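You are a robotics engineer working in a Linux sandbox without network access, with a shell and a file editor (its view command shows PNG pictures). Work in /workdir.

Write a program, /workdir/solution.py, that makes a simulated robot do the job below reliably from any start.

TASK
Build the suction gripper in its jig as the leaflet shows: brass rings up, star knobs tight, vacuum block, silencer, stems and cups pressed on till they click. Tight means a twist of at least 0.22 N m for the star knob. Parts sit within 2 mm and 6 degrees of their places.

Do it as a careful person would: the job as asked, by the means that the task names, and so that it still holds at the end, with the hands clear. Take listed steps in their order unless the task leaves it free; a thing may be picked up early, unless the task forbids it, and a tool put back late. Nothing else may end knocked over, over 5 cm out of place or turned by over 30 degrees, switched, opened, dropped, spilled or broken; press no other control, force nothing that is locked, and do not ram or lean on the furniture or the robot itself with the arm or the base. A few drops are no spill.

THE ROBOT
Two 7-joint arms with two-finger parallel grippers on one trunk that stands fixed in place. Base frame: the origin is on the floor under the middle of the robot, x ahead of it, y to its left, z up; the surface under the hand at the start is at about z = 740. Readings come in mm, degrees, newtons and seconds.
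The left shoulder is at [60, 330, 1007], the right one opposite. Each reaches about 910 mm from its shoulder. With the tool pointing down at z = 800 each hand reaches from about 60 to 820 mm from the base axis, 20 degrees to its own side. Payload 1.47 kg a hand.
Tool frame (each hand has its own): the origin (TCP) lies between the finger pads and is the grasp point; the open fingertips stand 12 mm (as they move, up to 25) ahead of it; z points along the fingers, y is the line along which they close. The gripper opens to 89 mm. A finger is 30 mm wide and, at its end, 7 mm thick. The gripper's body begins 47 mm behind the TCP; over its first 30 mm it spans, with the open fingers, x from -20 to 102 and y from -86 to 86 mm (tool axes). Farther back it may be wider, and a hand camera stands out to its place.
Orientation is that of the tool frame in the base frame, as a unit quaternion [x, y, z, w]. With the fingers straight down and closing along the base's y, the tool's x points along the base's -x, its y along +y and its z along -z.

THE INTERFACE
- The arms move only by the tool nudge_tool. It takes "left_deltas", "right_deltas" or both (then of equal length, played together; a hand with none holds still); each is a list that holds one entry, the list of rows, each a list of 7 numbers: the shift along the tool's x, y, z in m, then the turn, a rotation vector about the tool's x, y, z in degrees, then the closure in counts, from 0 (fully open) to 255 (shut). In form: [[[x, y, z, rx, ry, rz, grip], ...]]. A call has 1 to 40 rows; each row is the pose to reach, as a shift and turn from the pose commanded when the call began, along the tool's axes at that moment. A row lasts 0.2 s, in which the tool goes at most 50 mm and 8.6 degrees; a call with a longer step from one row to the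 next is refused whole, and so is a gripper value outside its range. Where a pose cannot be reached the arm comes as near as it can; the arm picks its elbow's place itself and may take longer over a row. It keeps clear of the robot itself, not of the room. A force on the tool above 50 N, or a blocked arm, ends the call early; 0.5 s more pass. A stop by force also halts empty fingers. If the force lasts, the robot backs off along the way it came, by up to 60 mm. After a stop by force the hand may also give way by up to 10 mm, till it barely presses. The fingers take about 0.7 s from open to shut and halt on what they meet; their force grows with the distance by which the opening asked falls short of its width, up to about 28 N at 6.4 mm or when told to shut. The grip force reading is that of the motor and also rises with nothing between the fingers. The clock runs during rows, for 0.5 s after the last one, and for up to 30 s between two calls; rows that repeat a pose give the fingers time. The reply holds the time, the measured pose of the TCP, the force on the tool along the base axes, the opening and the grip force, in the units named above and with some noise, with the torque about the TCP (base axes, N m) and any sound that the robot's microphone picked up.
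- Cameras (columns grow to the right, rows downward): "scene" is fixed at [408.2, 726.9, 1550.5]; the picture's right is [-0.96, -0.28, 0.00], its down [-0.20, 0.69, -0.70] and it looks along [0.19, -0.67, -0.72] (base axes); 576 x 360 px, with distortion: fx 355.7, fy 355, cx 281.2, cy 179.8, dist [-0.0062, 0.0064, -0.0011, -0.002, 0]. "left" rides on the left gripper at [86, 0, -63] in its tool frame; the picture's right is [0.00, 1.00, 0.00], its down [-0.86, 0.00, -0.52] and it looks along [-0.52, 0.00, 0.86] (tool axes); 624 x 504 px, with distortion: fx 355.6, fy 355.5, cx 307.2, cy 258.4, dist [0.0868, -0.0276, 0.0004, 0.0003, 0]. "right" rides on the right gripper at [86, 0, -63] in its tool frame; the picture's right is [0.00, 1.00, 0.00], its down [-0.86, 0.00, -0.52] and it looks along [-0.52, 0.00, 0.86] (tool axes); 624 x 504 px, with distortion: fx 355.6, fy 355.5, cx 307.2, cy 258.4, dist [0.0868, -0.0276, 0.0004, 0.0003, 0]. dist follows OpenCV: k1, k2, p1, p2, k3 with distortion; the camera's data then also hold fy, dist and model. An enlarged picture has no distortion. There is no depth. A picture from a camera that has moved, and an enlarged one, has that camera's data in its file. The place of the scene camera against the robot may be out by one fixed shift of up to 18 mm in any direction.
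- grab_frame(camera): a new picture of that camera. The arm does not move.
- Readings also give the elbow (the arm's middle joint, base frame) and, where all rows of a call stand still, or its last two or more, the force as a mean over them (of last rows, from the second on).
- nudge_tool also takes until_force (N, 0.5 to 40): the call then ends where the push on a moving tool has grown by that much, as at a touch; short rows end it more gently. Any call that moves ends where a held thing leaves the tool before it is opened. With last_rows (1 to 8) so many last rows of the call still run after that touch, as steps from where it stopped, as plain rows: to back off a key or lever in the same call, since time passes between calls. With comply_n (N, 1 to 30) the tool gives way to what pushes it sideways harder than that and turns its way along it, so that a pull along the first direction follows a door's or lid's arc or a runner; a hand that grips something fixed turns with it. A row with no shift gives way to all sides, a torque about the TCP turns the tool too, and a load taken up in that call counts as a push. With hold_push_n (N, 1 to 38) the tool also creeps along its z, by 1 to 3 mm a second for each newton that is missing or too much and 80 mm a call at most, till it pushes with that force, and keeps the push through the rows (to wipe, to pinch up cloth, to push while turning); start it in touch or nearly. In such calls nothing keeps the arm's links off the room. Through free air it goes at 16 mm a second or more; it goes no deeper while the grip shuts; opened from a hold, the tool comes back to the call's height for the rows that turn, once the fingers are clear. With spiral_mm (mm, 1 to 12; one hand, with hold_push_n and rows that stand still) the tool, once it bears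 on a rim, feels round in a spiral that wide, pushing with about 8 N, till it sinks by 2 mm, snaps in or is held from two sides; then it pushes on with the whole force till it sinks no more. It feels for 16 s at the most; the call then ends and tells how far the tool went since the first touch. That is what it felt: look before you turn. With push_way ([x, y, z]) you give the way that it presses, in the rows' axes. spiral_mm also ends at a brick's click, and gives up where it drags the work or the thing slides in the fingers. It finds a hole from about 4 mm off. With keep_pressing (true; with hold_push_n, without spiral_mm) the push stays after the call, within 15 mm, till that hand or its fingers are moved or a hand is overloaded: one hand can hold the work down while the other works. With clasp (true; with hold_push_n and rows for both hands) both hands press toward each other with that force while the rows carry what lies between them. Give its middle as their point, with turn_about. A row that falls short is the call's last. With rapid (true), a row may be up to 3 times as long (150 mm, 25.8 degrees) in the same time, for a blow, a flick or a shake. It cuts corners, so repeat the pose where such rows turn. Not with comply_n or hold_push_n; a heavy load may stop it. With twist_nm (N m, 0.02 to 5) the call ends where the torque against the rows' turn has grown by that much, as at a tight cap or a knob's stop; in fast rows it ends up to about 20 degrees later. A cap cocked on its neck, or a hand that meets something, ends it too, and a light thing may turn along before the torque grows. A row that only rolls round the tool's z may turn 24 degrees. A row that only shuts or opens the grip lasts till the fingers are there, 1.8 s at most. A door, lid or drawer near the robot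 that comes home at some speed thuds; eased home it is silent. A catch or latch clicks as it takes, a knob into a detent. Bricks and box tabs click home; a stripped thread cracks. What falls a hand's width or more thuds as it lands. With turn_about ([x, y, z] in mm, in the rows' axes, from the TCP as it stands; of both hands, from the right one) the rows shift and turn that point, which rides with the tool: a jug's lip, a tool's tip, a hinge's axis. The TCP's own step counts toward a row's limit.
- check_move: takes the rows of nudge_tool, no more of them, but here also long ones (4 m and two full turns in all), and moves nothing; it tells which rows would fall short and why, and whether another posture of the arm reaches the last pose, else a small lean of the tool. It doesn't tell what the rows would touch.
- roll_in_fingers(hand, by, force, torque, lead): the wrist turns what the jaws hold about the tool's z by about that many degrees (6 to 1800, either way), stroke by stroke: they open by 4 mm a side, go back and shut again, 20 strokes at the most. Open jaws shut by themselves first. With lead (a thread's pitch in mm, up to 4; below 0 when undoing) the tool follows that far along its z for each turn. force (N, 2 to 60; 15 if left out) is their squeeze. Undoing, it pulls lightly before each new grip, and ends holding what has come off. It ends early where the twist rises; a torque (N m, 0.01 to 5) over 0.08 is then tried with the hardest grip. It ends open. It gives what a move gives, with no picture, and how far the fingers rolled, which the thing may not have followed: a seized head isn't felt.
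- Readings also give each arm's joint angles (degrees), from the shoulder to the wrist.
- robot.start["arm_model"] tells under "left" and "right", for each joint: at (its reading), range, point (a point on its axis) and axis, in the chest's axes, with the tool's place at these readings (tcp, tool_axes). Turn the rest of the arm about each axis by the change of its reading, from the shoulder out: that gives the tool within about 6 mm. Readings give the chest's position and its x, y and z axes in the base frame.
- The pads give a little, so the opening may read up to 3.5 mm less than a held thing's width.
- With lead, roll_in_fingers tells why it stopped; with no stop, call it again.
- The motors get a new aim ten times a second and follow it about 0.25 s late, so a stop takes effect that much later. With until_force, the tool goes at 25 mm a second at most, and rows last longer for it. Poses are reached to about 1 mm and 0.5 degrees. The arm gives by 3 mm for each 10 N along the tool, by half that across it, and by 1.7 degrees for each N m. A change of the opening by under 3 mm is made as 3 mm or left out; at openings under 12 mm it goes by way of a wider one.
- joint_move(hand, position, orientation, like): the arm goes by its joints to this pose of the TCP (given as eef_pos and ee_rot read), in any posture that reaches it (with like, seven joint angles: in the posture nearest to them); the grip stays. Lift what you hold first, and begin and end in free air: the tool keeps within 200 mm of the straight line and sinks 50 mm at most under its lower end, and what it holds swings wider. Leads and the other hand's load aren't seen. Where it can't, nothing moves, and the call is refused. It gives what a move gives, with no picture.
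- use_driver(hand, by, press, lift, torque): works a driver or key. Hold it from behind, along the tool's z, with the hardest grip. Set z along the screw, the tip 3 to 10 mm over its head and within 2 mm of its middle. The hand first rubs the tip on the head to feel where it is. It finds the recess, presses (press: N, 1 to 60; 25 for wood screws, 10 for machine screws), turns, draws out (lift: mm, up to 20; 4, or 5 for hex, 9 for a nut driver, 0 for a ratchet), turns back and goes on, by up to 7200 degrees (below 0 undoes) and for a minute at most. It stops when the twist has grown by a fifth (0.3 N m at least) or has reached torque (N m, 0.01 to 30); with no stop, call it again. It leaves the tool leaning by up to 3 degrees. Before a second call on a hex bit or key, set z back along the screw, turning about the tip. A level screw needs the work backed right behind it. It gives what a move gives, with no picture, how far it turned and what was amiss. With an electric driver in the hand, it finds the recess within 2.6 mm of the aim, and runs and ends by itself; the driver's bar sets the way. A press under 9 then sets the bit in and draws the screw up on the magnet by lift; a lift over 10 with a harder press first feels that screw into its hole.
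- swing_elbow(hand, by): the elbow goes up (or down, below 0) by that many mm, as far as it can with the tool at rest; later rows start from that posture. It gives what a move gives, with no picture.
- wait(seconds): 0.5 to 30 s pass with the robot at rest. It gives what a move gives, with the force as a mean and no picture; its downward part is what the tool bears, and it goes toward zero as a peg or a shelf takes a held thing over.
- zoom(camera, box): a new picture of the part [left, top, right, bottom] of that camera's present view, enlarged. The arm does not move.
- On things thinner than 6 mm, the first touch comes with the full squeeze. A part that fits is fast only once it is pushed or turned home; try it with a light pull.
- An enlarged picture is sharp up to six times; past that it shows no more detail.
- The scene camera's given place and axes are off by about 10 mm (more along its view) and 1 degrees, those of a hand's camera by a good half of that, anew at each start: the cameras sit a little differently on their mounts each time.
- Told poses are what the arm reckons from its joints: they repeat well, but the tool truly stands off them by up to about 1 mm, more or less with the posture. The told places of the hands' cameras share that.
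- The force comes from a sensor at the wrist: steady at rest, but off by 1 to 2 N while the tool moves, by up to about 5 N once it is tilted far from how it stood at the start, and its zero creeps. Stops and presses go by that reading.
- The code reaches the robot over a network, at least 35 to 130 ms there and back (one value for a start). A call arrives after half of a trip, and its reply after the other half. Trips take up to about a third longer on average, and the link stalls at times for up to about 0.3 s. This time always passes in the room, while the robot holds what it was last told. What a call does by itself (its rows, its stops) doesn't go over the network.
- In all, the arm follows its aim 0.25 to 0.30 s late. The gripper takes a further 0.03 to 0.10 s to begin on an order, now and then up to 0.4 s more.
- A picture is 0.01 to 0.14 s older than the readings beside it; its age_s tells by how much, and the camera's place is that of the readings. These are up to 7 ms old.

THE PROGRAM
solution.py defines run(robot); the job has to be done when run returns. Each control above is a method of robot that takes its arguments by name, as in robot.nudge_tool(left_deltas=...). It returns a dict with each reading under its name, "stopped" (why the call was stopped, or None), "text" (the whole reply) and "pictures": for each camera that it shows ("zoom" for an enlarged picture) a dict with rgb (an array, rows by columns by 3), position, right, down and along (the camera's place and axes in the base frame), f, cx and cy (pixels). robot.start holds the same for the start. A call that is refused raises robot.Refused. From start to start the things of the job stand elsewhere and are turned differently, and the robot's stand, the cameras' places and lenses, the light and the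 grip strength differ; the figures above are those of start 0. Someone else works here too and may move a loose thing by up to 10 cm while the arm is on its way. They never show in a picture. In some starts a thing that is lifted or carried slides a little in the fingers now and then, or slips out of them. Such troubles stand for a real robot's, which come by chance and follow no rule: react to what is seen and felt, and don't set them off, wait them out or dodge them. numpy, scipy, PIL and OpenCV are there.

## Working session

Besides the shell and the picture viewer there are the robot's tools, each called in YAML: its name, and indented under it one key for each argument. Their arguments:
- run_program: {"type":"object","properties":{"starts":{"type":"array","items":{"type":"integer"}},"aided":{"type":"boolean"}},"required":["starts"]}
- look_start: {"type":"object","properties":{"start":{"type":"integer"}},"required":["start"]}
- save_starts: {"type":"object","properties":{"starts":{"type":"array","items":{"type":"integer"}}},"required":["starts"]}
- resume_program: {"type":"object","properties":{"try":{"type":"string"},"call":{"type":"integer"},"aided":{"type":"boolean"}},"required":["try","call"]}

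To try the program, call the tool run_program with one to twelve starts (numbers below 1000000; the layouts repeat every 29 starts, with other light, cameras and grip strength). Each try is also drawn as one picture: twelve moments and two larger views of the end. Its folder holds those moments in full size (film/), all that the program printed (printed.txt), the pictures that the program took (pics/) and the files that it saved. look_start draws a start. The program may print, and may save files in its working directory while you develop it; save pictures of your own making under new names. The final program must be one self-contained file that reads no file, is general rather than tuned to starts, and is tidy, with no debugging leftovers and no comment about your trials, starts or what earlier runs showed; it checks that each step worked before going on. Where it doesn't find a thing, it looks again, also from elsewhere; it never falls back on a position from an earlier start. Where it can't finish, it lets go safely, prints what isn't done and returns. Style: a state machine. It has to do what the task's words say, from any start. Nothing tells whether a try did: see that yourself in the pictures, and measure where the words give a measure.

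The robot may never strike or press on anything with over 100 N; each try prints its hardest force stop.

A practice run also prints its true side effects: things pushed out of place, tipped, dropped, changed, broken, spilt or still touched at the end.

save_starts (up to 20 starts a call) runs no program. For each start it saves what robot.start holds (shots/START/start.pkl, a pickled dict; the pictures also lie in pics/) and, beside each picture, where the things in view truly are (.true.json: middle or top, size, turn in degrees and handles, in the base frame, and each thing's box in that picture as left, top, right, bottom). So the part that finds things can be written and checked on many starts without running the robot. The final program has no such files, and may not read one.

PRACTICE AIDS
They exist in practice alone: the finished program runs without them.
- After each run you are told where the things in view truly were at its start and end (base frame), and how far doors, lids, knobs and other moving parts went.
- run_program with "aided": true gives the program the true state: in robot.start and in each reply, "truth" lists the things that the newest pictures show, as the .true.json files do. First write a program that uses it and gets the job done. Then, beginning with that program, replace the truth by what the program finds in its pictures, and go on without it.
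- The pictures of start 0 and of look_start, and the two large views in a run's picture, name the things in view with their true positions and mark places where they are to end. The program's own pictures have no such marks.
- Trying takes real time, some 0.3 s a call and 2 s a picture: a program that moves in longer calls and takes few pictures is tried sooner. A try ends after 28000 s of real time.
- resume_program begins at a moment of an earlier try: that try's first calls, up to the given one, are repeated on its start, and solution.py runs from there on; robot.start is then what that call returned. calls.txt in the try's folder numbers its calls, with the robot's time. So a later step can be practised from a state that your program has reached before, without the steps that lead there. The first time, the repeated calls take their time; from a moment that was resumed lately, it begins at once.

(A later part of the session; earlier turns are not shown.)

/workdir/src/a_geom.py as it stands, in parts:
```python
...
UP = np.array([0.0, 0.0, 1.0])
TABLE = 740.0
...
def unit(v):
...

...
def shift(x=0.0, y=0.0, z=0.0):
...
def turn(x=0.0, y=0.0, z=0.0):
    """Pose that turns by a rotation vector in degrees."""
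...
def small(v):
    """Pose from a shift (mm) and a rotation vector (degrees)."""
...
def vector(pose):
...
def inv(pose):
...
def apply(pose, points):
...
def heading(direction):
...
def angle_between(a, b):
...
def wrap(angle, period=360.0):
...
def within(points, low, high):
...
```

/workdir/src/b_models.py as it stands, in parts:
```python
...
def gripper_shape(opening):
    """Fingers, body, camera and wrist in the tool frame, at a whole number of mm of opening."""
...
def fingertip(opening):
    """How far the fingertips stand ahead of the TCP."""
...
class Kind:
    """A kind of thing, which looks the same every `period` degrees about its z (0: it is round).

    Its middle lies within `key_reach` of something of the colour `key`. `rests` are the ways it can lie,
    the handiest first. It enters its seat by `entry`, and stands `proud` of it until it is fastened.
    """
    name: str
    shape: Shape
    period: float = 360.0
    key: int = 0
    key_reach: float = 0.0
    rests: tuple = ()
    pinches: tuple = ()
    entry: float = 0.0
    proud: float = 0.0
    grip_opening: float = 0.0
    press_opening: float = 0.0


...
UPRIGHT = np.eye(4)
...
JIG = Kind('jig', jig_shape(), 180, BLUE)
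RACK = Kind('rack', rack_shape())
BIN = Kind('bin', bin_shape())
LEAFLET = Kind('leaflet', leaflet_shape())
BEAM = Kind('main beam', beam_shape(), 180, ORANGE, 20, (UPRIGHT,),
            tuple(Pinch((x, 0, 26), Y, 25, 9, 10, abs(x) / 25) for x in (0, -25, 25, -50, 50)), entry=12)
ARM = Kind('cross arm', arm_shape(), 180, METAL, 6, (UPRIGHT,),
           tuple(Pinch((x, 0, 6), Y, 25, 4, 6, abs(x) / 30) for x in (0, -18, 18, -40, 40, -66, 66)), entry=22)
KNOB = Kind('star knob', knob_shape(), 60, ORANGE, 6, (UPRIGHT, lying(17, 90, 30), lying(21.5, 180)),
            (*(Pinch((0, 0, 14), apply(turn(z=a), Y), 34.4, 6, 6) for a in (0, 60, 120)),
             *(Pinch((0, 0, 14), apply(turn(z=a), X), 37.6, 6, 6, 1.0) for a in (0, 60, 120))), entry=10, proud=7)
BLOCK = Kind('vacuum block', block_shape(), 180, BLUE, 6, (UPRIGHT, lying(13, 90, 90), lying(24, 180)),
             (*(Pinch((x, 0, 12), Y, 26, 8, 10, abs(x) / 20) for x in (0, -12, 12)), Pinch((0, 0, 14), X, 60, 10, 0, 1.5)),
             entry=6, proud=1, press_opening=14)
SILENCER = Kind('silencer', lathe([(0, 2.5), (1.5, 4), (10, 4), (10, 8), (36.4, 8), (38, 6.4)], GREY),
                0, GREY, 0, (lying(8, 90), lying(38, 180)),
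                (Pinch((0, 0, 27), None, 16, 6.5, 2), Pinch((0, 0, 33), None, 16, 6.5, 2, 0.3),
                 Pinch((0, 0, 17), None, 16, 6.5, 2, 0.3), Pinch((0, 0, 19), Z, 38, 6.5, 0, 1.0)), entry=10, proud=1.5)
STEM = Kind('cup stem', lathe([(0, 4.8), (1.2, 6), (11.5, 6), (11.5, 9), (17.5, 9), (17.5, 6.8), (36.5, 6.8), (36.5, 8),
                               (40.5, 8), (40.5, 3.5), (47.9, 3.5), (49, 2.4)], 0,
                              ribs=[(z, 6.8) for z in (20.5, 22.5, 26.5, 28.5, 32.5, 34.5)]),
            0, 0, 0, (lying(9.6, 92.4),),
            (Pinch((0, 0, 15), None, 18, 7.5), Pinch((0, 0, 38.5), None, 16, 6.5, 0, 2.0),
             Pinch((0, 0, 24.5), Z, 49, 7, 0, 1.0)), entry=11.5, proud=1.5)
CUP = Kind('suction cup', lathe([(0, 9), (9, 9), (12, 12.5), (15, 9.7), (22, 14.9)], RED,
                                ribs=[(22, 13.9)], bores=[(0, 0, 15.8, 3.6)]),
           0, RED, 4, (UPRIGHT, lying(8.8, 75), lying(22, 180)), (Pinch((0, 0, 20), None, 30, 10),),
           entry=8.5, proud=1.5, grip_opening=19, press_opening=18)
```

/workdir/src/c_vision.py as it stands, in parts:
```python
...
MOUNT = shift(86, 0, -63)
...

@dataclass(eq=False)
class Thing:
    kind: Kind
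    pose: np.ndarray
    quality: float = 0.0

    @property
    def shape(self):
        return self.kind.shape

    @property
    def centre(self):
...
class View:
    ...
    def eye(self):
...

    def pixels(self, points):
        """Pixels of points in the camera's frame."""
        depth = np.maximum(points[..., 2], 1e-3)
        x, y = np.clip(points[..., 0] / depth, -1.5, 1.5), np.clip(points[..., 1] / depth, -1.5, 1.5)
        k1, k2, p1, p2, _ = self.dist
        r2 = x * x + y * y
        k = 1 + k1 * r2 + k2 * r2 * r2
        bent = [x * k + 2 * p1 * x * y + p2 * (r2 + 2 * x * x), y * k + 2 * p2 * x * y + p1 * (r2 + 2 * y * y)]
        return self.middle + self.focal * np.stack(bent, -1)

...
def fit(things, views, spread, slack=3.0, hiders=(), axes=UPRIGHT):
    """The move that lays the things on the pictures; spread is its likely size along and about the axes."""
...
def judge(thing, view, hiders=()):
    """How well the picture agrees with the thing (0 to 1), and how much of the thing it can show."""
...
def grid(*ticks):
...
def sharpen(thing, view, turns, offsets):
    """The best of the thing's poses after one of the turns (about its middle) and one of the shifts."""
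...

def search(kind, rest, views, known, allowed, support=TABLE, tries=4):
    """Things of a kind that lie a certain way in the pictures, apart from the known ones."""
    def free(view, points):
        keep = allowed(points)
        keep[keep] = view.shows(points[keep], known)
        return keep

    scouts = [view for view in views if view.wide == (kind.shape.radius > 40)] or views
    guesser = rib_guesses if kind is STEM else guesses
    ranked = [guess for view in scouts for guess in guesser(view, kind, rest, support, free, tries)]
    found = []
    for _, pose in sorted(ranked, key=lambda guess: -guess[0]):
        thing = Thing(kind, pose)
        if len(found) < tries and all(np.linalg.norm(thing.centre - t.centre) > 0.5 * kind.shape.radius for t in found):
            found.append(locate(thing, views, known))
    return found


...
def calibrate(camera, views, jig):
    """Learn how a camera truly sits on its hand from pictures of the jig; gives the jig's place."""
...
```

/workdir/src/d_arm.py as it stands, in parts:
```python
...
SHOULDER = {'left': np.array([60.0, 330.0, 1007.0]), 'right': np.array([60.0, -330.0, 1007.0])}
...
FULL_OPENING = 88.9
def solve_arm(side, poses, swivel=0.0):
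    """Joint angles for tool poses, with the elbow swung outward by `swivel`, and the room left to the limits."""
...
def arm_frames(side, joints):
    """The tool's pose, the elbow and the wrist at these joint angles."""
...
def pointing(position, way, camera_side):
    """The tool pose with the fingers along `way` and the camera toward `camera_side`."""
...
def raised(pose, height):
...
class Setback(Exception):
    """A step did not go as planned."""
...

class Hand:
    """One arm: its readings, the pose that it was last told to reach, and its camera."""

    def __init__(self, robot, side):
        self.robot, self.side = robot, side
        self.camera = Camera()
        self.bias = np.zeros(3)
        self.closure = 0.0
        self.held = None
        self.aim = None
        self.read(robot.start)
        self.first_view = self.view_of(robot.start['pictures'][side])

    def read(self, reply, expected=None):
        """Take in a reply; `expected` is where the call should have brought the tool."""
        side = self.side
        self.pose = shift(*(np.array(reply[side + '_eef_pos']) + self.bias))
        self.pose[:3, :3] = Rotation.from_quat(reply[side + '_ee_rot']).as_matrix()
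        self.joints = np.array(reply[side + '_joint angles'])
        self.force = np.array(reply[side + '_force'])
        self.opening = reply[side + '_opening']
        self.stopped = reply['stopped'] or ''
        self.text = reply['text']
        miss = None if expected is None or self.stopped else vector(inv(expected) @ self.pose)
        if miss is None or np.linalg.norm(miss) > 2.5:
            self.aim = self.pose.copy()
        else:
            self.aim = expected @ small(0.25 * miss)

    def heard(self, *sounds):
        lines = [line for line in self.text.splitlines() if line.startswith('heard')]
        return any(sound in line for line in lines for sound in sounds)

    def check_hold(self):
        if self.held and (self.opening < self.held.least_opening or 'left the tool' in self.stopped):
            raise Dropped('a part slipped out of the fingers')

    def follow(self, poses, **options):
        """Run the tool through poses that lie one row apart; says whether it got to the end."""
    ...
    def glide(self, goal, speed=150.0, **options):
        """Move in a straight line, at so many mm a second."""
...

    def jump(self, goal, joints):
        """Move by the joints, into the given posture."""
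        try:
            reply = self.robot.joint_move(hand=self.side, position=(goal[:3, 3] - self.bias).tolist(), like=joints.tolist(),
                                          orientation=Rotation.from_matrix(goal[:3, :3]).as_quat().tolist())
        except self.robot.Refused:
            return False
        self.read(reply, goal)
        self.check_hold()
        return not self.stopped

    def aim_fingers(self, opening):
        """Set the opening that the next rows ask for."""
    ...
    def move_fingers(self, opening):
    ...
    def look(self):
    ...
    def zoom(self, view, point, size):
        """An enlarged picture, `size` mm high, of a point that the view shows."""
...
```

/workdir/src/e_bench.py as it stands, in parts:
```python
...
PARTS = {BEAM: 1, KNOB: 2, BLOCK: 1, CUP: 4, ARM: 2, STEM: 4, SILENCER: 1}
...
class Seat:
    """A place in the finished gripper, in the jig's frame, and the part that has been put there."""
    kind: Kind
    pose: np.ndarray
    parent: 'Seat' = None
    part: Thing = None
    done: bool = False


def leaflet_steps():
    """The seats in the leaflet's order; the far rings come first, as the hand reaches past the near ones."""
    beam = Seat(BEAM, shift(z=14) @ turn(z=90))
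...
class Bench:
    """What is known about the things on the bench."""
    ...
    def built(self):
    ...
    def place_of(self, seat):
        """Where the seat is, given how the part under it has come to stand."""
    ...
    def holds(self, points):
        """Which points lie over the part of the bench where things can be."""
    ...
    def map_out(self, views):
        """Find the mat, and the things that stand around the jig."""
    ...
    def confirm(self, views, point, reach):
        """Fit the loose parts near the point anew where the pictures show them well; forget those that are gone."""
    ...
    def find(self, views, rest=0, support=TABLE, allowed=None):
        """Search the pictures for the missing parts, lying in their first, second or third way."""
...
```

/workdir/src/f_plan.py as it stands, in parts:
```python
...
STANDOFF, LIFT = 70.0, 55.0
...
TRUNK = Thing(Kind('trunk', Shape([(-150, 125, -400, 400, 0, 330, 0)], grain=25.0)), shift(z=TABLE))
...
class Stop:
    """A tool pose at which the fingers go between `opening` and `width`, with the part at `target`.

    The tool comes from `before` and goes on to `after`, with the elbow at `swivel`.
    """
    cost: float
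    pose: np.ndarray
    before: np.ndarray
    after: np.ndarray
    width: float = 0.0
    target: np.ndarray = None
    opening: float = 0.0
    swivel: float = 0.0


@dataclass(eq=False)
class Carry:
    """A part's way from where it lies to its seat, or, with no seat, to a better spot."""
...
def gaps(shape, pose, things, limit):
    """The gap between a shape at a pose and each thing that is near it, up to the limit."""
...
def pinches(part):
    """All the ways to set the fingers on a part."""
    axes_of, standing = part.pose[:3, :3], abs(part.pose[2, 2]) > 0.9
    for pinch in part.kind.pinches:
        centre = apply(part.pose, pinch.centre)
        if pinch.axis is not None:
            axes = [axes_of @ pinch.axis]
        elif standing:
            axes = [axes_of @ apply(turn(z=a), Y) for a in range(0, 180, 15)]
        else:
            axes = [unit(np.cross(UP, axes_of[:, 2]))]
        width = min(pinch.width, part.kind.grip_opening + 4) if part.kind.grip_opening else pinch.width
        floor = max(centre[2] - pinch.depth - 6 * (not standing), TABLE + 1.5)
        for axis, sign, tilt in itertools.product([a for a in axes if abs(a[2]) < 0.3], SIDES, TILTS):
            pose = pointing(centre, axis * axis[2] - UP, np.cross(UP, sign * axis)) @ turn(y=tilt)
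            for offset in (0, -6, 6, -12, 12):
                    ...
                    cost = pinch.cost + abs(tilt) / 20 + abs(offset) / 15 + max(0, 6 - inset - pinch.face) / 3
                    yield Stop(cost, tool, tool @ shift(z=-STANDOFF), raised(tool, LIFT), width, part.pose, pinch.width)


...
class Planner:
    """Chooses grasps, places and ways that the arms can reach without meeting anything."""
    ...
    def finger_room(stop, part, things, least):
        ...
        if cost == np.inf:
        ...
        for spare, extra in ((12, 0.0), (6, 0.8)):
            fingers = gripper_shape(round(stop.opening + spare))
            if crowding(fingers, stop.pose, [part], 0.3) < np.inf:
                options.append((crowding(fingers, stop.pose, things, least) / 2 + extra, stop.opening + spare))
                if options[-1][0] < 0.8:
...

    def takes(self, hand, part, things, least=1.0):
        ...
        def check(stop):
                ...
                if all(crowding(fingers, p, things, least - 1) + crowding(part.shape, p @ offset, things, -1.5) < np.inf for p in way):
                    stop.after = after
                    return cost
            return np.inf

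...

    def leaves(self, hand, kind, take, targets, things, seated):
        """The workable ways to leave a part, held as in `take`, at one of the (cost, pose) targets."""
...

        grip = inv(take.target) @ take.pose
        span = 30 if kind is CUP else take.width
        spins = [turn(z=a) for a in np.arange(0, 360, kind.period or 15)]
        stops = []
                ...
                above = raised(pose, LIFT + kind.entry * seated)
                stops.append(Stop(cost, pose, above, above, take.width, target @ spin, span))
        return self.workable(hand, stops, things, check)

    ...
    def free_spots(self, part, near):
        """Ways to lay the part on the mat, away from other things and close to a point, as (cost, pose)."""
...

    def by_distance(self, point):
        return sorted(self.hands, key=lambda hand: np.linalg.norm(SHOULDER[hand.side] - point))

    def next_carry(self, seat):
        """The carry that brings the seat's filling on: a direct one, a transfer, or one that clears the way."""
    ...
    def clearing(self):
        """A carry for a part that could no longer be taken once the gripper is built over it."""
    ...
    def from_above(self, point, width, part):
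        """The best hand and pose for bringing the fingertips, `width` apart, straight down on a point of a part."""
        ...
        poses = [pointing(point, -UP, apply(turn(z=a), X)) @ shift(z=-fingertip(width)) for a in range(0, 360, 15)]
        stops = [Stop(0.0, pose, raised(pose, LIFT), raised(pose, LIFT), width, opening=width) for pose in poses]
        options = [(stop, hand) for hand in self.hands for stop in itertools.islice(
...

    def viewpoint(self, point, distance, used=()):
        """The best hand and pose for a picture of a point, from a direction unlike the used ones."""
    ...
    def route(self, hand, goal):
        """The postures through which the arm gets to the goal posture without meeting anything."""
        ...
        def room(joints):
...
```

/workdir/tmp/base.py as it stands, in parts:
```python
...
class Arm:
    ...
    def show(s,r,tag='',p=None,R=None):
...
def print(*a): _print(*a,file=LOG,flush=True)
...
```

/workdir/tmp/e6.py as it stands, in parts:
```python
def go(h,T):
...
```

```bash
cd /workdir && python3 - <<'EOF'
p='src/f_plan.py'; s=open(p).read()
s=s.replace('''    """A tool pose at which the fingers go between `opening` and `width`, with the part at `target`.

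    The tool comes from `before` and goes on to `after`, with the elbow at `swivel`.
    """
    cost: float
    pose: np.ndarray
    before: np.ndarray
    after: np.ndarray
    width: float = 0.0
    target: np.ndarray = None
    opening: float = 0.0
    swivel: float = 0.0
''','''    """A tool pose at which the fingers go between `opening` and `width`, on a part `span` wide at `target`.

    The tool comes from `before` and goes on to `after`, with the elbow at `swivel`.
    """
    cost: float
    pose: np.ndarray
    before: np.ndarray
    after: np.ndarray
    width: float = 0.0
    span: float = 0.0
    target: np.ndarray = None
    opening: float = 0.0
    swivel: float = 0.0
''')
s=s.replace("raised(tool, LIFT), width, part.pose, pinch.width)","raised(tool, LIFT), width, pinch.width, part.pose)")
s=s.replace("gripper_shape(round(stop.opening + spare))","gripper_shape(round(stop.span + spare))").replace("+ extra, stop.opening + spare))","+ extra, stop.span + spare))")
s=s.replace("        span = 30 if kind is CUP else take.width\n","").replace("take.width, target @ spin, span))","take.width, take.span, target @ spin))")
s=s.replace("raised(pose, LIFT), width, opening=width)","raised(pose, LIFT))")
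open(p,'w').write(s)

p='src/c_vision.py'; s=open(p).read()
s=s.replace('''    def pixels(self, points):
        """Pixels of points''','''    def rebase(self, move):
        """Take it that the hand truly stood elsewhere, by that move."""
        self.told, self.tool = move @ self.told, move @ self.tool

    def pixels(self, points):
        """Pixels of points''')
open(p,'w').write(s)

p='src/d_arm.py'; s=open(p).read()
s=s.replace('''class Hand:
    """One arm''','''@dataclass
class Held:
    """A part between the fingers, at `offset` in the tool frame."""
    kind: Kind
    offset: np.ndarray
    least_opening: float


class Hand:
    """One arm''')
s=s.replace('''        self.aim = None
        self.read(robot.start)''','''        self.parked = False
        self.clicked = False
        self.read(robot.start)''')
s=s.replace('''        self.text = reply['text']
''','''        self.text = reply['text']
        self.clicked |= any(line.startswith('heard') and ('snap' in line or 'click' in line) for line in self.text.splitlines())
''')
s=s[:s.index("    def heard(self")]+s[s.index("    def check_hold"):]
s=s.replace('''    def jump(self, goal, joints):''','''    def step(self, x=0.0, y=0.0, z=0.0, **options):
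        """Shift the tool's aim along the base's axes."""
        return self.glide(shift(x, y, z) @ self.aim, **options)

    def bear_down(self, unloaded, force, travel):
        """Push down in small steps, giving way sideways, till something clicks or the force or the travel is reached."""
        self.clicked, start = False, self.pose[2, 3]
        for _ in range(40):
            load = self.force - unloaded
            if self.clicked or load[2] > force or start - self.pose[2, 3] > travel:
                break
            sideways = np.clip(0.12 * load[:2], -1.0, 1.0)
            if not self.follow([shift(*sideways, -1.2) @ self.aim] * 3):
                break

    def jump(self, goal, joints):''')
s+='''
    def study(self, point, size):
        """A whole picture and an enlarged one of the point."""
        wide = self.look()
        return [wide, self.zoom(wide, point, size)]
'''
open(p,'w').write(s)
EOF
cat > src/g_task.py <<'EOF'


# ------------------------------------------------------------------ the job

HOVER = 22.0
PRESS_LIMIT = 42.0
TIGHT, THREAD_PITCH = 0.3, 1.25
MOST_SETBACKS, MOST_STATES = 40, 400


class State(Enum):
    SURVEY = auto()
    CHOOSE = auto()
    SEARCH = auto()
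    PICK = auto()
    SET_DOWN = auto()
    INSERT = auto()
    INSPECT = auto()
    FASTEN = auto()
    REVIEW = auto()
    RECOVER = auto()
    FINISH = auto()


def overhead(x, y):
    """The tool pose that has the camera looking straight down on a point of the bench."""
    return pointing((x, y, TABLE + 410), -UP, -Y) @ inv(MOUNT)


def misfit(pose, place, kind):
    """How far a part is from a place: sideways and upward in mm, and its lean and its turn in degrees."""
    offset = pose[:3, 3] - place[:3, 3]
    spin = abs(wrap(heading(pose[:, 0]) - heading(place[:, 0]), 180)) if kind.period == 180 else 0.0
    return np.hypot(*offset[:2]), offset[2], angle_between(pose[:3, 2], place[:3, 2]), spin


class Builder:
    """The state machine; the method named after a state does its work and returns the next state."""

    def __init__(self, robot):
        self.robot = robot
        self.hands = [Hand(robot, side) for side in ('right', 'left')]
        self.bench = Bench()
        self.planner = Planner(self.bench, self.hands)
        self.hand = self.hands[0]
        self.seat = self.carry = self.touch = self.lost_at = self.trouble = None
        self.setbacks = self.vain_searches = 0

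    def run(self):
        state = State.SURVEY
        for _ in range(MOST_STATES):
            if state is State.FINISH:
                break
            try:
                state = getattr(self, state.name.lower())()
            except (Setback, self.robot.Refused) as trouble:
                self.trouble, self.setbacks = trouble, self.setbacks + 1
                state = State.RECOVER if self.setbacks < MOST_SETBACKS else State.FINISH
        self.finish()

    # -------------------------------------------------------------- getting about

    def travel(self, hand, pose, swivel=0.0):
        """Bring the hand to a pose in free air, with the other one out of its way."""
        for other in self.hands:
            if other is not hand and not other.parked:
                self.park(other)
        self.hand, hand.parked = hand, False
        self.drive(hand, pose, swivel)

    def park(self, hand):
        self.drive(hand, overhead(380, 450 * np.sign(SHOULDER[hand.side][1])), 0.0)
        hand.parked = True

    def drive(self, hand, pose, swivel):
        goal = solve_arm(hand.side, pose, swivel)[0][0]
        if np.abs(goal - hand.joints).max() < 25 and np.linalg.norm(vector(inv(hand.aim) @ pose)) < 8:
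            return
        legs, refusals = self.planner.route(hand, goal), 0
        while legs:
            if hand.jump(pose if len(legs) == 1 else arm_frames(hand.side, legs[0])[0], legs[0]):
                legs.pop(0)
            elif hand.stopped or refusals == 3:
                raise Setback('the arm did not get through')
            else:
                refusals += 1
                legs.insert(0, (hand.joints + legs[0]) / 2)

    def register(self, views, hiders=()):
        """Tie the pictures to the jig; gives the move from the bench's frame to the one that the arm now tells."""
        bench = self.bench
        drift = fit([bench.jig, *bench.built], views[:1], (1.5, 1.5, 1.5, 0.25, 0.25, 0.25), 3.0, [*hiders, *bench.loose])
        for view in views:
            view.rebase(inv(drift))
        hiders = [Thing(t.kind, inv(drift) @ t.pose) for t in hiders]
        if bench.built:
            move = fit(bench.built, views, (1.0, 1.0, 0.1, 0.05, 0.05, 0.4), 2.5, [bench.jig, *hiders])
            for part in bench.built:
                part.pose = move @ part.pose
        return drift

    # -------------------------------------------------------------- finding things

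    def find_jig(self):
        views = [hand.first_view for hand in self.hands]
        for point in ((550, 0), (550, -200), (450, 200), None):
            found = [jig for view in views for jig in search(JIG, UPRIGHT, [view], [], lambda p: p[:, 0] > 200, tries=2)]
            jig = max(found, key=lambda t: t.quality, default=None)
            if jig and jig.quality > 0.3:
                return jig
            if point:
                self.travel(self.hand, overhead(*point))
                views = [self.hand.look()]
        raise Setback('the jig is not to be seen')

    def survey(self):
        """Calibrate both cameras on the jig, and map the bench from above."""
        bench, wide, overheads = self.bench, [], []
        bench.jig, places = self.find_jig(), []
        middle = bench.jig.pose[:3, 3]
        for hand in self.hands:
            outward, side = unit((middle - SHOULDER[hand.side]) * [1, 1, 0]), np.sign(SHOULDER[hand.side][1])
            way, views = unit(0.27 * outward - UP), []
            for roll in (-135, -45, 45, 135):
                self.travel(hand, pointing(middle - 245 * way, way, outward) @ turn(z=roll))
                views.append(hand.look())
            for y in middle[1] + side * np.array([10, 225, 435]):
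                self.travel(hand, overhead(middle[0] + 10, y))
                views.append(hand.look())
                overheads += [views[-1], *(hand.zoom(views[-1], (middle[0] + x, y, TABLE), 320) for x in (-100, 130))]
            hand.camera.correction = np.eye(4)
            places.append(calibrate(hand.camera, views[:5], bench.jig))
            if places[-1].quality < 0.6:
                raise Setback('the camera could not be calibrated on the jig')
            wide += views
        bench.jig.pose = places[0].pose @ small(vector(inv(places[0].pose) @ places[1].pose) / 2)
        bench.map_out(wide)
        bench.find(overheads)
        return State.SEARCH

    def search(self):
        """Look for the missing parts: around the place where one was lost, and then all over the bench."""
        bench = self.bench
        start = bench.jig.centre if self.lost_at is None else self.lost_at
        points = grid(np.linspace(bench.mat[0, 0] + 100, bench.mat[1, 0] + 40, 3), np.linspace(*bench.mat[:, 1] + (20, -20), 5), [TABLE])
        points = [start * [1, 1, 0] + TABLE * UP] * 2 + sorted(points, key=lambda p: np.linalg.norm(p - start))
        used = []
        for i, point in enumerate(points):
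            if not any(map(bench.missing, PARTS)):
                break
            stop, hand = self.planner.viewpoint(point, 360, used if i < 2 or self.vain_searches else ())
            if stop:
                self.travel(hand, stop.pose, stop.swivel)
                views = hand.study(point, 300)
                used = [-views[0].pose[:3, 2]]
                bench.confirm(views[1:], point, 200)
                bench.find_anyhow(views)
        self.lost_at = None
        self.vain_searches += any(map(bench.missing, PARTS))
        return State.CHOOSE

    def choose(self):
        """Take up the next step of the leaflet."""
        bench = self.bench
        self.seat = seat = next((seat for seat in bench.seats if not seat.done), None)
        if seat is None:
            return State.REVIEW
        if seat.part:
            return State.INSPECT
        if not any(part.kind is seat.kind for part in bench.loose):
            return State.SEARCH if self.vain_searches < 3 else State.FINISH
        self.carry = (seat.kind is ARM and self.planner.clearing()) or self.planner.next_carry(seat)
        if self.carry:
            return State.PICK
        self.lost_at = next(part.centre for part in bench.loose if part.kind is seat.kind)
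        bench.loose = [part for part in bench.loose if part.kind is not seat.kind]
        self.vain_searches += 1
        return State.SEARCH

    # -------------------------------------------------------------- carrying

    def pick(self):
        """Look at the part from close by, take it and lift it."""
        bench, hand, part, take = self.bench, self.carry.hand, self.carry.part, self.carry.take
        self.touch, self.lost_at = take.pose, part.centre
        self.travel(hand, take.before, take.swivel)
        hand.move_fingers(take.opening)
        bench.confirm(hand.study(part.centre, 2 * part.shape.radius + 40), part.centre, 90)
        if part not in bench.loose:
            return State.SEARCH
        move = part.pose @ inv(take.target)
        pose = move @ take.pose
        if np.linalg.norm(vector(inv(take.pose) @ pose)) > 8 or not self.planner.still_free(take, pose, part):
            return State.CHOOSE
        hand.glide(pose @ shift(z=-32), 120)
        hand.glide(pose, 25, until_force=7)
        if np.linalg.norm(hand.pose[:3, 3] - pose[:3, 3]) > 2.5:
            bench.loose.remove(part)
            raise Setback('the fingers met something on their way to the part')
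        hand.move_fingers(part.kind.grip_opening)
        bench.loose.remove(part)
        if not take.width - 3.5 < hand.opening < take.width + 2.5:
            raise Setback('the fingers did not close on the part as they should')
        slack = vector(inv(hand.pose) @ pose)
        hand.held = Held(part.kind, shift(slack[0], 0, slack[2]) @ inv(pose) @ part.pose, part.kind.grip_opening + 1.2)
        self.lost_at = None
        hand.step(*(take.after - take.pose)[:3, 3], speed=80)
        return State.INSERT if self.carry.seat else State.SET_DOWN

    def regard_held(self, hand, views):
        """Measure how the part now sits between the fingers."""
        held, tool = hand.held, views[0].tool
        part = Thing(held.kind, tool @ held.offset)
        turns = [turn(*tool[:3, 1] * a) for a in np.arange(-8, 9) * min(4, 100 / part.shape.radius)]
        slid = sharpen(part, views[1], turns, grid(np.arange(-8, 8.1, 0.8), [0], np.arange(-8, 8.1, 2)) @ tool[:3, :3].T)
        options = []
        for start, spread, favour in ((part, (0.7, 0.3, 0.4, 0.5, 2, 0.5), 0.06), (slid, (2, 0.3, 2, 0.5, 4, 0.5), 0.0)):
            seen = Thing(held.kind, fit([start], views, spread, 1.5, axes=tool) @ start.pose)
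            options.append((judge(seen, views[1])[0] + favour, seen.pose))
        quality, pose = max(options, key=lambda option: option[0])
        if quality < 0.35:
            raise Setback('the part does not sit in the fingers as it should')
        held.offset = inv(tool) @ pose

    def tool_for(self, hand, place):
        """The tool pose nearest to the present one that has the held part at a place, or an equal one."""
        now = hand.aim @ hand.held.offset
        spin = vector(inv(place) @ now)[5]
        period = hand.held.kind.period if hand.held.kind is not KNOB else 0
        return place @ turn(z=period * round(spin / period) if period else spin) @ inv(hand.held.offset)

    def let_go(self, hand, opening):
        hand.held = None
        hand.move_fingers(opening)
        hand.step(z=LIFT, speed=100)

    def set_down(self):
        """Lay the held part on a free spot."""
        hand, leave = self.hand, self.carry.leave
        self.touch, kind = leave.pose, hand.held.kind
        self.travel(hand, leave.before, leave.swivel)
        hand.glide(raised(leave.pose, 15), 100)
        hand.glide(raised(leave.pose, -3), 15, until_force=3)
        part = Thing(kind, leave.target)
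        self.let_go(hand, leave.opening)
        self.bench.loose.append(part)
        return State.CHOOSE

    def line_up(self, hand, seat):
        """The tool pose that brings the held part into its seat, from a look at both."""
        bench, kind = self.bench, seat.kind
        part = Thing(kind, hand.pose @ hand.held.offset)
        mouth = bench.place_of(seat)[:3, 3] + kind.entry * UP
        views = hand.study((mouth + part.centre) / 2, 2 * min(kind.shape.radius, 60) + 45)
        self.regard_held(hand, views)
        drift = self.register(views, [Thing(kind, hand.pose @ hand.held.offset)])
        if seat.parent:
            parent, lean = seat.parent.part, 1.5 if seat.parent.kind is STEM else 0.05
            hiders = [Thing(kind, views[0].tool @ hand.held.offset), *bench.things(parent)]
            parent.pose = fit([parent], views, (0.7, 0.7, 0.1, lean, lean, 0.3), 1.5, hiders) @ parent.pose
        return self.tool_for(hand, drift @ raised(bench.place_of(seat), kind.proud))

    def insert(self):
        """Lower the held part into its seat, by eye and then by feel, and let it go."""
        hand, seat, leave = self.hand, self.seat, self.carry.leave
        self.touch, goal, depth = leave.pose, leave.pose, seat.kind.entry - seat.kind.proud
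        self.travel(hand, leave.before, leave.swivel)
        hand.clicked = False
        for attempt in range(3):
            for _ in range(3):
                hand.glide(raised(goal, depth + HOVER), 80)
                goal, before = self.line_up(hand, seat), goal
                if np.linalg.norm(vector(inv(before) @ goal)) < 4:
                    break
            hand.glide(raised(goal, depth + 3), 60)
            unloaded = hand.force
            hand.glide(raised(goal, -1), 12, until_force=4)
            if hand.pose[2, 3] - goal[2, 3] > 1.2:
                hand.bear_down(unloaded, 9, hand.pose[2, 3] - goal[2, 3] - 0.5)
            if attempt and hand.pose[2, 3] - goal[2, 3] > depth - 2:
                hand.follow([hand.aim] * 2, hold_push_n=10, spiral_mm=4, push_way=(-hand.aim[2, :3]).tolist())
            if hand.pose[2, 3] - goal[2, 3] < max(1.5, min(depth - 4, 5)):
                seat.part = Thing(seat.kind, raised(self.bench.place_of(seat), seat.kind.proud))
                seat.fastened = hand.clicked or not seat.kind.proud
                self.let_go(hand, leave.opening)
                return State.INSPECT
            hand.step(z=8, speed=40)
        raise Setback('the part does not go into its seat')

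    # -------------------------------------------------------------- fastening and checking

    def inspect(self):
        """See from above whether the part stands in its seat."""
        bench, seat = self.bench, self.seat
        part, kind = seat.part, seat.kind
        stop, hand = self.planner.from_above(apply(part.pose, kind.top * UP), kind.work_opening, part)
        if stop is None:
            raise Setback('there is no room over the part')
        self.touch = stop.pose
        self.travel(hand, stop.before, stop.swivel)
        hand.move_fingers(kind.work_opening)
        views = hand.study(part.centre, 2 * kind.shape.radius + 30)
        seat.part = None
        self.drift = self.register(views, [part])
        place, others = bench.place_of(seat), bench.things()
        seen = seated(part, views, others)
        if seen.quality < 0.3:
            self.lost_at = part.centre
            return State.SEARCH
        aside, above, lean, spin = misfit(seen.pose, place, kind)
        if aside > 2.5 or above > kind.proud + 4 or lean > 8 or spin > 5:
            bench.loose.append(seen)
            return State.CHOOSE
        seat.part = seen
        seat.done = seat.fastened and above < 2
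        return State.CHOOSE if seat.done else State.FASTEN

    def fasten(self):
        """Screw a knob tight, or press a part on till it clicks."""
        hand, seat = self.hand, self.seat
        seat.tries += 1
        if seat.tries > 4:
            return State.FINISH
        point = apply(self.drift @ seat.part.pose, seat.kind.top * UP)
        pose = pointing(point, -UP, hand.aim[:3, 0]) @ shift(z=-fingertip(34 if seat.kind is KNOB else seat.kind.work_opening))
        seat.fastened = self.screw(hand, pose) if seat.kind is KNOB else self.press(hand, pose)
        if seat.fastened:
            seat.part.pose[2, 3] = self.bench.place_of(seat)[2, 3]
        hand.glide(raised(pose, LIFT), 100)
        return State.INSPECT

    def screw(self, hand, pose):
        hand.glide(raised(pose, 20), 100)
        if not hand.glide(pose, 25, until_force=7):
            raise Setback('the fingers met something on their way to the knob')
        for _ in range(6):
            hand.read(self.robot.roll_in_fingers(hand=hand.side, by=720, force=30, torque=TIGHT, lead=THREAD_PITCH))
            hand.aim_fingers(hand.opening)
            if 'rose to the torque' in hand.text:
                return True
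            height = max(hand.pose[2, 3], pose[2, 3] - KNOB.proud - 1)
            hand.glide(pointing((*pose[:2, 3], height), -UP, hand.pose[:3, 0]))
        return False

    def press(self, hand, pose):
        hand.glide(raised(pose, 5), 80)
        unloaded = hand.force
        hand.glide(raised(pose, -5), 10, until_force=3)
        hand.bear_down(unloaded, PRESS_LIMIT, 14)
        clicked = hand.clicked
        hand.step(z=0.3 * max(hand.force[2] - unloaded[2], 0) + 8, speed=30)
        return clicked

    def review(self):
        """Look the finished gripper over; a part that no longer shows in its seat is taken up again."""
        bench = self.bench
        stop, hand = self.planner.viewpoint(bench.jig.centre + 50 * UP, 330)
        self.travel(hand, stop.pose, stop.swivel)
        views = hand.study(bench.jig.centre + 50 * UP, 240)
        self.register(views)
        for seat in bench.seats:
            quality, share = judge(seat.part, views[1], bench.things(seat.part))
            seat.done = bool(share < 0.6 or quality > 0.25 or seat.reviewed)
            seat.reviewed = True
        return State.FINISH if all(seat.done for seat in bench.seats) else State.CHOOSE

    # -------------------------------------------------------------- when something goes wrong

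    def recover(self):
        """Get the hand free and empty, and go on from what the cameras then show."""
        hand, bench = self.hand, self.bench
        if self.touch is not None and not isinstance(self.trouble, Dropped):
            self.planner.failed.append(self.touch)
        self.touch = None
        if isinstance(self.trouble, Dropped) and hand.held:
            self.lost_at, hand.held = apply(hand.pose @ hand.held.offset, hand.held.kind.shape.centre), None
        if not hand.held:
            hand.move_fingers(min(hand.opening + 12, FULL_OPENING))
        if hand.pose[2, 3] < TABLE + 180:
            hand.step(z=40, speed=60)
        if hand.held:
            self.carry = self.planner.unloading(hand)
            return State.SET_DOWN if self.carry else State.FINISH
        return State.SURVEY if bench.mat is None else State.SEARCH

    def finish(self):
        """Let go safely, draw back and tell what is left undone."""
        for hand in self.hands:
            try:
                if hand.held:
                    hand.glide(shift(z=TABLE + 25 - hand.pose[2, 3]) @ hand.aim, 25, until_force=4)
                    self.let_go(hand, FULL_OPENING)
                self.park(hand)
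            except (Setback, self.robot.Refused) as trouble:
                print(f'The {hand.side} hand could not draw back: {trouble}')
        undone = [seat.kind.name for seat in self.bench.seats if not seat.done]
        print('Not done: ' + ', '.join(undone) if undone else 'The suction gripper is built.')


def run(robot):
    Builder(robot).run()
EOF
python3 - <<'EOF'
p='/workdir/src/e_bench.py'; s=open(p).read()
s=s.replace('''    part: Thing = None
    done: bool = False
''','''    part: Thing = None
    fastened: bool = False
    done: bool = False
    reviewed: bool = False
    tries: int = 0
''')
s+='''
    def find_anyhow(self, views):
        """Search the pictures for the missing parts, however they lie on the bench or on the jig's plate."""
        def on_plate(points):
            return within(apply(inv(self.jig.pose), points)[:, :2], (-61, -129), (61, 129))

        for rest in range(3):
            self.find(views, rest)
            self.find(views, rest, TABLE + 10, on_plate)
'''
open(p,'w').write(s)
p='/workdir/src/c_vision.py'; s=open(p).read()
s=s.replace('''def search(kind, rest''','''def seated(thing, views, hiders):
    """A part that has been put in a seat, fitted to the pictures; it may stand high or lean."""
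    lean = 60 / thing.shape.radius
    heights = sharpen(thing, views[-1], [UPRIGHT], grid([0], [0], np.arange(-8, 8.1, 0.5)))
    options = []
    for start, spread, slack in ((heights, (0.5, 0.5, 1.5, lean, lean, 1), 1.5), (thing, (3, 3, 3, 3 * lean, 3 * lean, 3), 5.0)):
        if thing.kind is KNOB:
            start = sharpen(start, views[-1], [turn(z=a) for a in range(-30, 30, 5)], np.zeros((1, 3)))
        seen = Thing(thing.kind, fit([start], views, spread, slack, hiders) @ start.pose)
        seen.quality = judge(seen, views[-1], hiders)[0] - 0.1 * len(options)
        options.append(seen)
    return max(options, key=lambda t: t.quality)


def search(kind, rest''')
open(p,'w').write(s)
p='/workdir/src/f_plan.py'; s=open(p).read()
s=s.replace('''    def leaves(self, hand''','''    def still_free(self, take, pose, part):
        """Whether the fingers have room at a grasp that has been moved to the pose."""
        fingers, things = gripper_shape(round(take.opening)), self.bench.things(part)
        return min(gaps(fingers, pose, things, 1.0), default=1.0) >= take.least - 0.7

    def leaves(self, hand''')
s=s.replace("                    stop.after = after\n","                    stop.after, stop.least = after, least\n")
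s=s.replace("    swivel: float = 0.0\n","    swivel: float = 0.0\n    least: float = 0.0\n")
s=s.replace("with the elbow at `swivel`.\n","with the elbow at `swivel` and at least `least` of room.\n")
s=s.replace('''    def by_distance(self''','''    def unloading(self, hand):
        """A carry that lays down the part that the hand holds."""
        part = Thing(hand.held.kind, hand.pose @ hand.held.offset)
        take = Stop(0.0, hand.pose, hand.pose, hand.pose, hand.opening, hand.opening + 4, part.pose)
        leaves = self.leaves(hand, part.kind, take, self.free_spots(part, part.centre), self.bench.things() + [TRUNK], False)
        return next((Carry(hand, part, take, leave) for leave in leaves), None)

    def by_distance(self''')
open(p,'w').write(s)
p='/workdir/src/b_models.py'; s=open(p).read()
s=s.replace('''It enters its seat by `entry`, and stands `proud` of it until it is fastened.
''','''It enters its seat by `entry`, and stands `proud` of it until it is fastened;
    for that the fingertips come down to the height `top`, `work_opening` apart.
''')
s=s.replace("    grip_opening: float = 0.0\n    press_opening: float = 0.0\n","    top: float = 0.0\n    work_opening: float = 0.0\n    grip_opening: float = 0.0\n")
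s=s.replace("(0, -25, 25, -50, 50)), entry=12)","(0, -25, 25, -50, 50)), entry=12, top=90)")
s=s.replace("-66, 66)), entry=22)","-66, 66)), entry=22, top=50)")
s=s.replace("for a in (0, 60, 120))), entry=10, proud=7)","for a in (0, 60, 120))),\n            entry=10, proud=7, top=8, work_opening=52)")
s=s.replace("entry=6, proud=1, press_opening=14)","entry=6, proud=1, top=24, work_opening=14)")
s=s.replace("1.0)), entry=10, proud=1.5)","1.0)), entry=10, proud=1.5, top=38)")
s=s.replace("entry=11.5, proud=1.5)","entry=11.5, proud=1.5, top=49)")
s=s.replace("entry=8.5, proud=1.5, grip_opening=19, press_opening=18)","entry=8.5, proud=1.5, top=22, work_opening=18, grip_opening=19)")
open(p,'w').write(s)
EOF
python3 -c "
exec(open('tmp/dev.py').read())
cam=shift(500,0,TABLE+410); cam[:3,:3]=np.array([[0,-1,0],[-1,0,0],[0,0,-1.]]).T
print(cam@inv(MOUNT)); print(overhead(500,0))"
```

```text
[[   0.86    0.      0.52  458.99]
 [   0.     -1.      0.      0.  ]
 [   0.52    0.     -0.86 1051.6 ]
 [   0.      0.      0.      1.  ]]
[[   0.86    0.      0.52  458.99]
 [   0.     -1.      0.      0.  ]
 [   0.52    0.     -0.86 1051.6 ]
 [   0.      0.      0.      1.  ]]
```

```bash
cd /workdir && df -h /workdir | tail -1 && du -sh runs && cat > tmp/sim.py <<'EOF'
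# offline: plan the whole job on a stored bench
exec(open('/workdir/tmp/dev.py').read())
K={k.name:k for k in (BEAM,ARM,KNOB,BLOCK,SILENCER,STEM,CUP,JIG,RACK,BIN,LEAFLET)}
class FH:
    def __init__(s,side):
        s.side=side; s.parked=True; s.held=None; s.opening=88
        s.pose=overhead(380,450*np.sign(SHOULDER[side][1])); s.joints=solve_arm(side,s.pose)[0][0]
def loadbench(f):
    d=pickle.load(open(f,'rb')); B=Bench(); mat=None
    if isinstance(d,dict): mat=d['mat']; d=d['things']
    for n,p,q in d:
        t=Thing(K[n],p,q)
        if t.kind is JIG: B.jig=t
        elif t.kind in PARTS: B.loose.append(t)
        else: B.fixtures.append(t)
    B.mat=B.jig.pose[:2,3]+np.array([[-230,-500],[170,500]]) if mat is None else mat
    return B
def desc(c):
    t,l=c.take,c.leave; o=inv(t.pose)@c.part.pose
    return f"{c.part.kind.name:12s} {c.hand.side[0]} at {c.part.centre[:2].round()} tilt {angle_between(t.pose[:3,2],-UP):.0f} w {t.span:.0f}/{t.opening:.0f} sw {t.swivel} cost {t.cost:.1f} -> {'seat' if c.seat else 'SPOT'} {l.target[:2,3].round()} tilt {angle_between(l.pose[:3,2],-UP):.0f} hd {heading(l.pose[:3,2]+l.pose[:3,0]):.0f} op {l.opening:.0f} sw {l.swivel} cost {l.cost:.1f}"
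def simulate(B,verbose=True,routes=True):
    H=[FH('right'),FH('left')]; P=Planner(B,H); n=0; T0=time.time(); notes=[]
    def go(h,pose,sw):
        if not routes: return ''
        for o in H:
            if o is not h and not o.parked:
                o.pose=overhead(380,450*np.sign(SHOULDER[o.side][1])); q=solve_arm(o.side,o.pose)[0][0]
                try: P.route(o,q)
                except Setback: notes.append('noroute-park')
                o.joints=q; o.parked=True
        q=solve_arm(h.side,pose,sw)[0][0]
        try: r=len(P.route(h,q))
        except Setback: r='X'; notes.append('noroute')
        h.joints=q; h.pose=pose; h.parked=False
        return str(r)
    def at(h,pose,sw): h.pose=pose; h.joints=solve_arm(h.side,pose,sw)[0][0]
    while n<30:
        seat=next((s for s in B.seats if not s.done),None)
        if seat is None: break
        n+=1; t0=time.time()
        if not any(p.kind is seat.kind for p in B.loose): notes.append('missing '+seat.kind.name); seat.done=True; continue
        c=(seat.kind is ARM and P.clearing()) or P.next_carry(seat)
        if not c: notes.append('NOPLAN '+seat.kind.name); seat.done=True; continue
        t1=time.time(); h=c.hand
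        r=go(h,c.take.before,c.take.swivel); B.loose.remove(c.part); at(h,c.take.after,c.take.swivel)
        h.opening=c.take.width; h.held=Held(c.part.kind,inv(c.take.pose)@c.part.pose,1)
        r+=go(h,c.leave.before,c.leave.swivel); h.held=None; h.opening=c.leave.opening
        extra=''
        if c.seat:
            seat.part=Thing(seat.kind,B.place_of(seat)); seat.done=True
            st,h2=P.from_above(apply(seat.part.pose,seat.kind.top*UP),seat.kind.work_opening,seat.part)
            if st is None: notes.append('noabove')
            else: r+=go(h2,st.before,st.swivel); extra=f' above {h2.side[0]} {st.cost:.1f}'
        else: B.loose.append(Thing(c.part.kind,c.leave.target)); notes.append('T:'+c.part.kind.name)
        if c.take.least<0: notes.append('tight:'+c.part.kind.name)
        if c.cost>7: notes.append(f'{c.part.kind.name}:{c.cost:.0f}')
        if verbose: print(f'  {t1-t0:4.1f}+{time.time()-t1:3.1f}s',desc(c),'legs',r,extra,flush=True)
    return n,round(time.time()-T0),notes
if __name__=='__main__':
    for a in sys.argv[1:]:
        print(a,simulate(loadbench(a),len(sys.argv)==2),flush=True)
EOF
python3 tmp/sim.py tmp/found2.pkl
```

```text
/dev/vda        252G  2.2G   80G   3% /
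673M	runs
   0.6+0.8s main beam    r at [285. 124.] tilt 0 w 25/37 sw 0 cost 0.0 -> seat [469. -50.] tilt 0 hd -90 op 37 sw 0 cost 0.1 legs 121  above r 0.0
   5.0+0.5s cross arm    l at [581.  81.] tilt 0 w 25/37 sw 0 cost 0.0 -> seat [ 469. -135.] tilt 0 hd -0 op 37 sw 0 cost 1.1 legs 111  above l 0.0
   1.3+0.2s cross arm    l at [439. 337.] tilt 0 w 25/37 sw 0 cost 0.0 -> seat [470.  35.] tilt 0 hd -0 op 37 sw 0 cost 1.1 legs 111  above l 0.0
   0.4+0.7s star knob    l at [370. 359.] tilt 0 w 34/46 sw -15 cost 0.2 -> seat [ 469. -135.] tilt 0 hd 60 op 46 sw 0 cost 0.0 legs 111  above l 0.0
   0.3+0.3s star knob    l at [576. 433.] tilt 0 w 34/46 sw 0 cost 0.0 -> seat [470.  35.] tilt 0 hd -0 op 46 sw 0 cost 0.0 legs 111  above l 0.0
   0.5+0.9s vacuum block r at [324. -66.] tilt 0 w 26/38 sw 0 cost 0.0 -> seat [469. -50.] tilt 0 hd -90 op 38 sw 0 cost 0.1 legs 111  above r 0.0
   1.3+2.8s silencer     r at [ 413. -430.] tilt 0 w 16/28 sw 0 cost 0.4 -> seat [469. -50.] tilt 90 hd -0 op 28 sw 40 cost 0.4 legs 133  above r 0.0
   7.3+2.2s cup stem     r at [ 419. -364.] tilt 0 w 16/28 sw 0 cost 2.2 -> seat [ 539. -135.] tilt 92 hd 90 op 28 sw 0 cost 0.2 legs 123  above r 0.0
   7.1+2.6s cup stem     l at [ 351. -256.] tilt 0 w 18/30 sw 0 cost 0.8 -> seat [540.  35.] tilt 92 hd -120 op 30 sw 0 cost 1.5 legs 133  above l 0.0
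   1.7+1.6s cup stem     l at [ 272. -248.] tilt 0 w 18/30 sw 0 cost 0.8 -> seat [ 399. -135.] tilt 92 hd -60 op 30 sw 40 cost 1.9 legs 131  above l 0.0
   1.3+0.3s suction cup  r at [ 596. -177.] tilt 0 w 30/42 sw 0 cost 0.0 -> seat [ 539. -135.] tilt 0 hd -0 op 42 sw 0 cost 0.0 legs 111  above r 0.0
   1.0+1.1s suction cup  r at [ 307. -141.] tilt 0 w 30/42 sw 20 cost 0.2 -> seat [540.  35.] tilt 0 hd 180 op 42 sw 0 cost 0.0 legs 221  above r 0.0
   0.6+0.3s suction cup  r at [ 344. -349.] tilt 10 w 30/42 sw 0 cost 0.5 -> seat [ 399. -135.] tilt 10 hd -0 op 42 sw 0 cost 0.0 legs 111  above r 0.0
   0.4+0.5s suction cup  r at [ 591. -364.] tilt 0 w 30/42 sw 0 cost 0.0 -> seat [400.  35.] tilt 0 hd -0 op 42 sw 0 cost 0.0 legs 121  above r 0.0
tmp/found2.pkl (15, 44, ['missing cup stem'])
```

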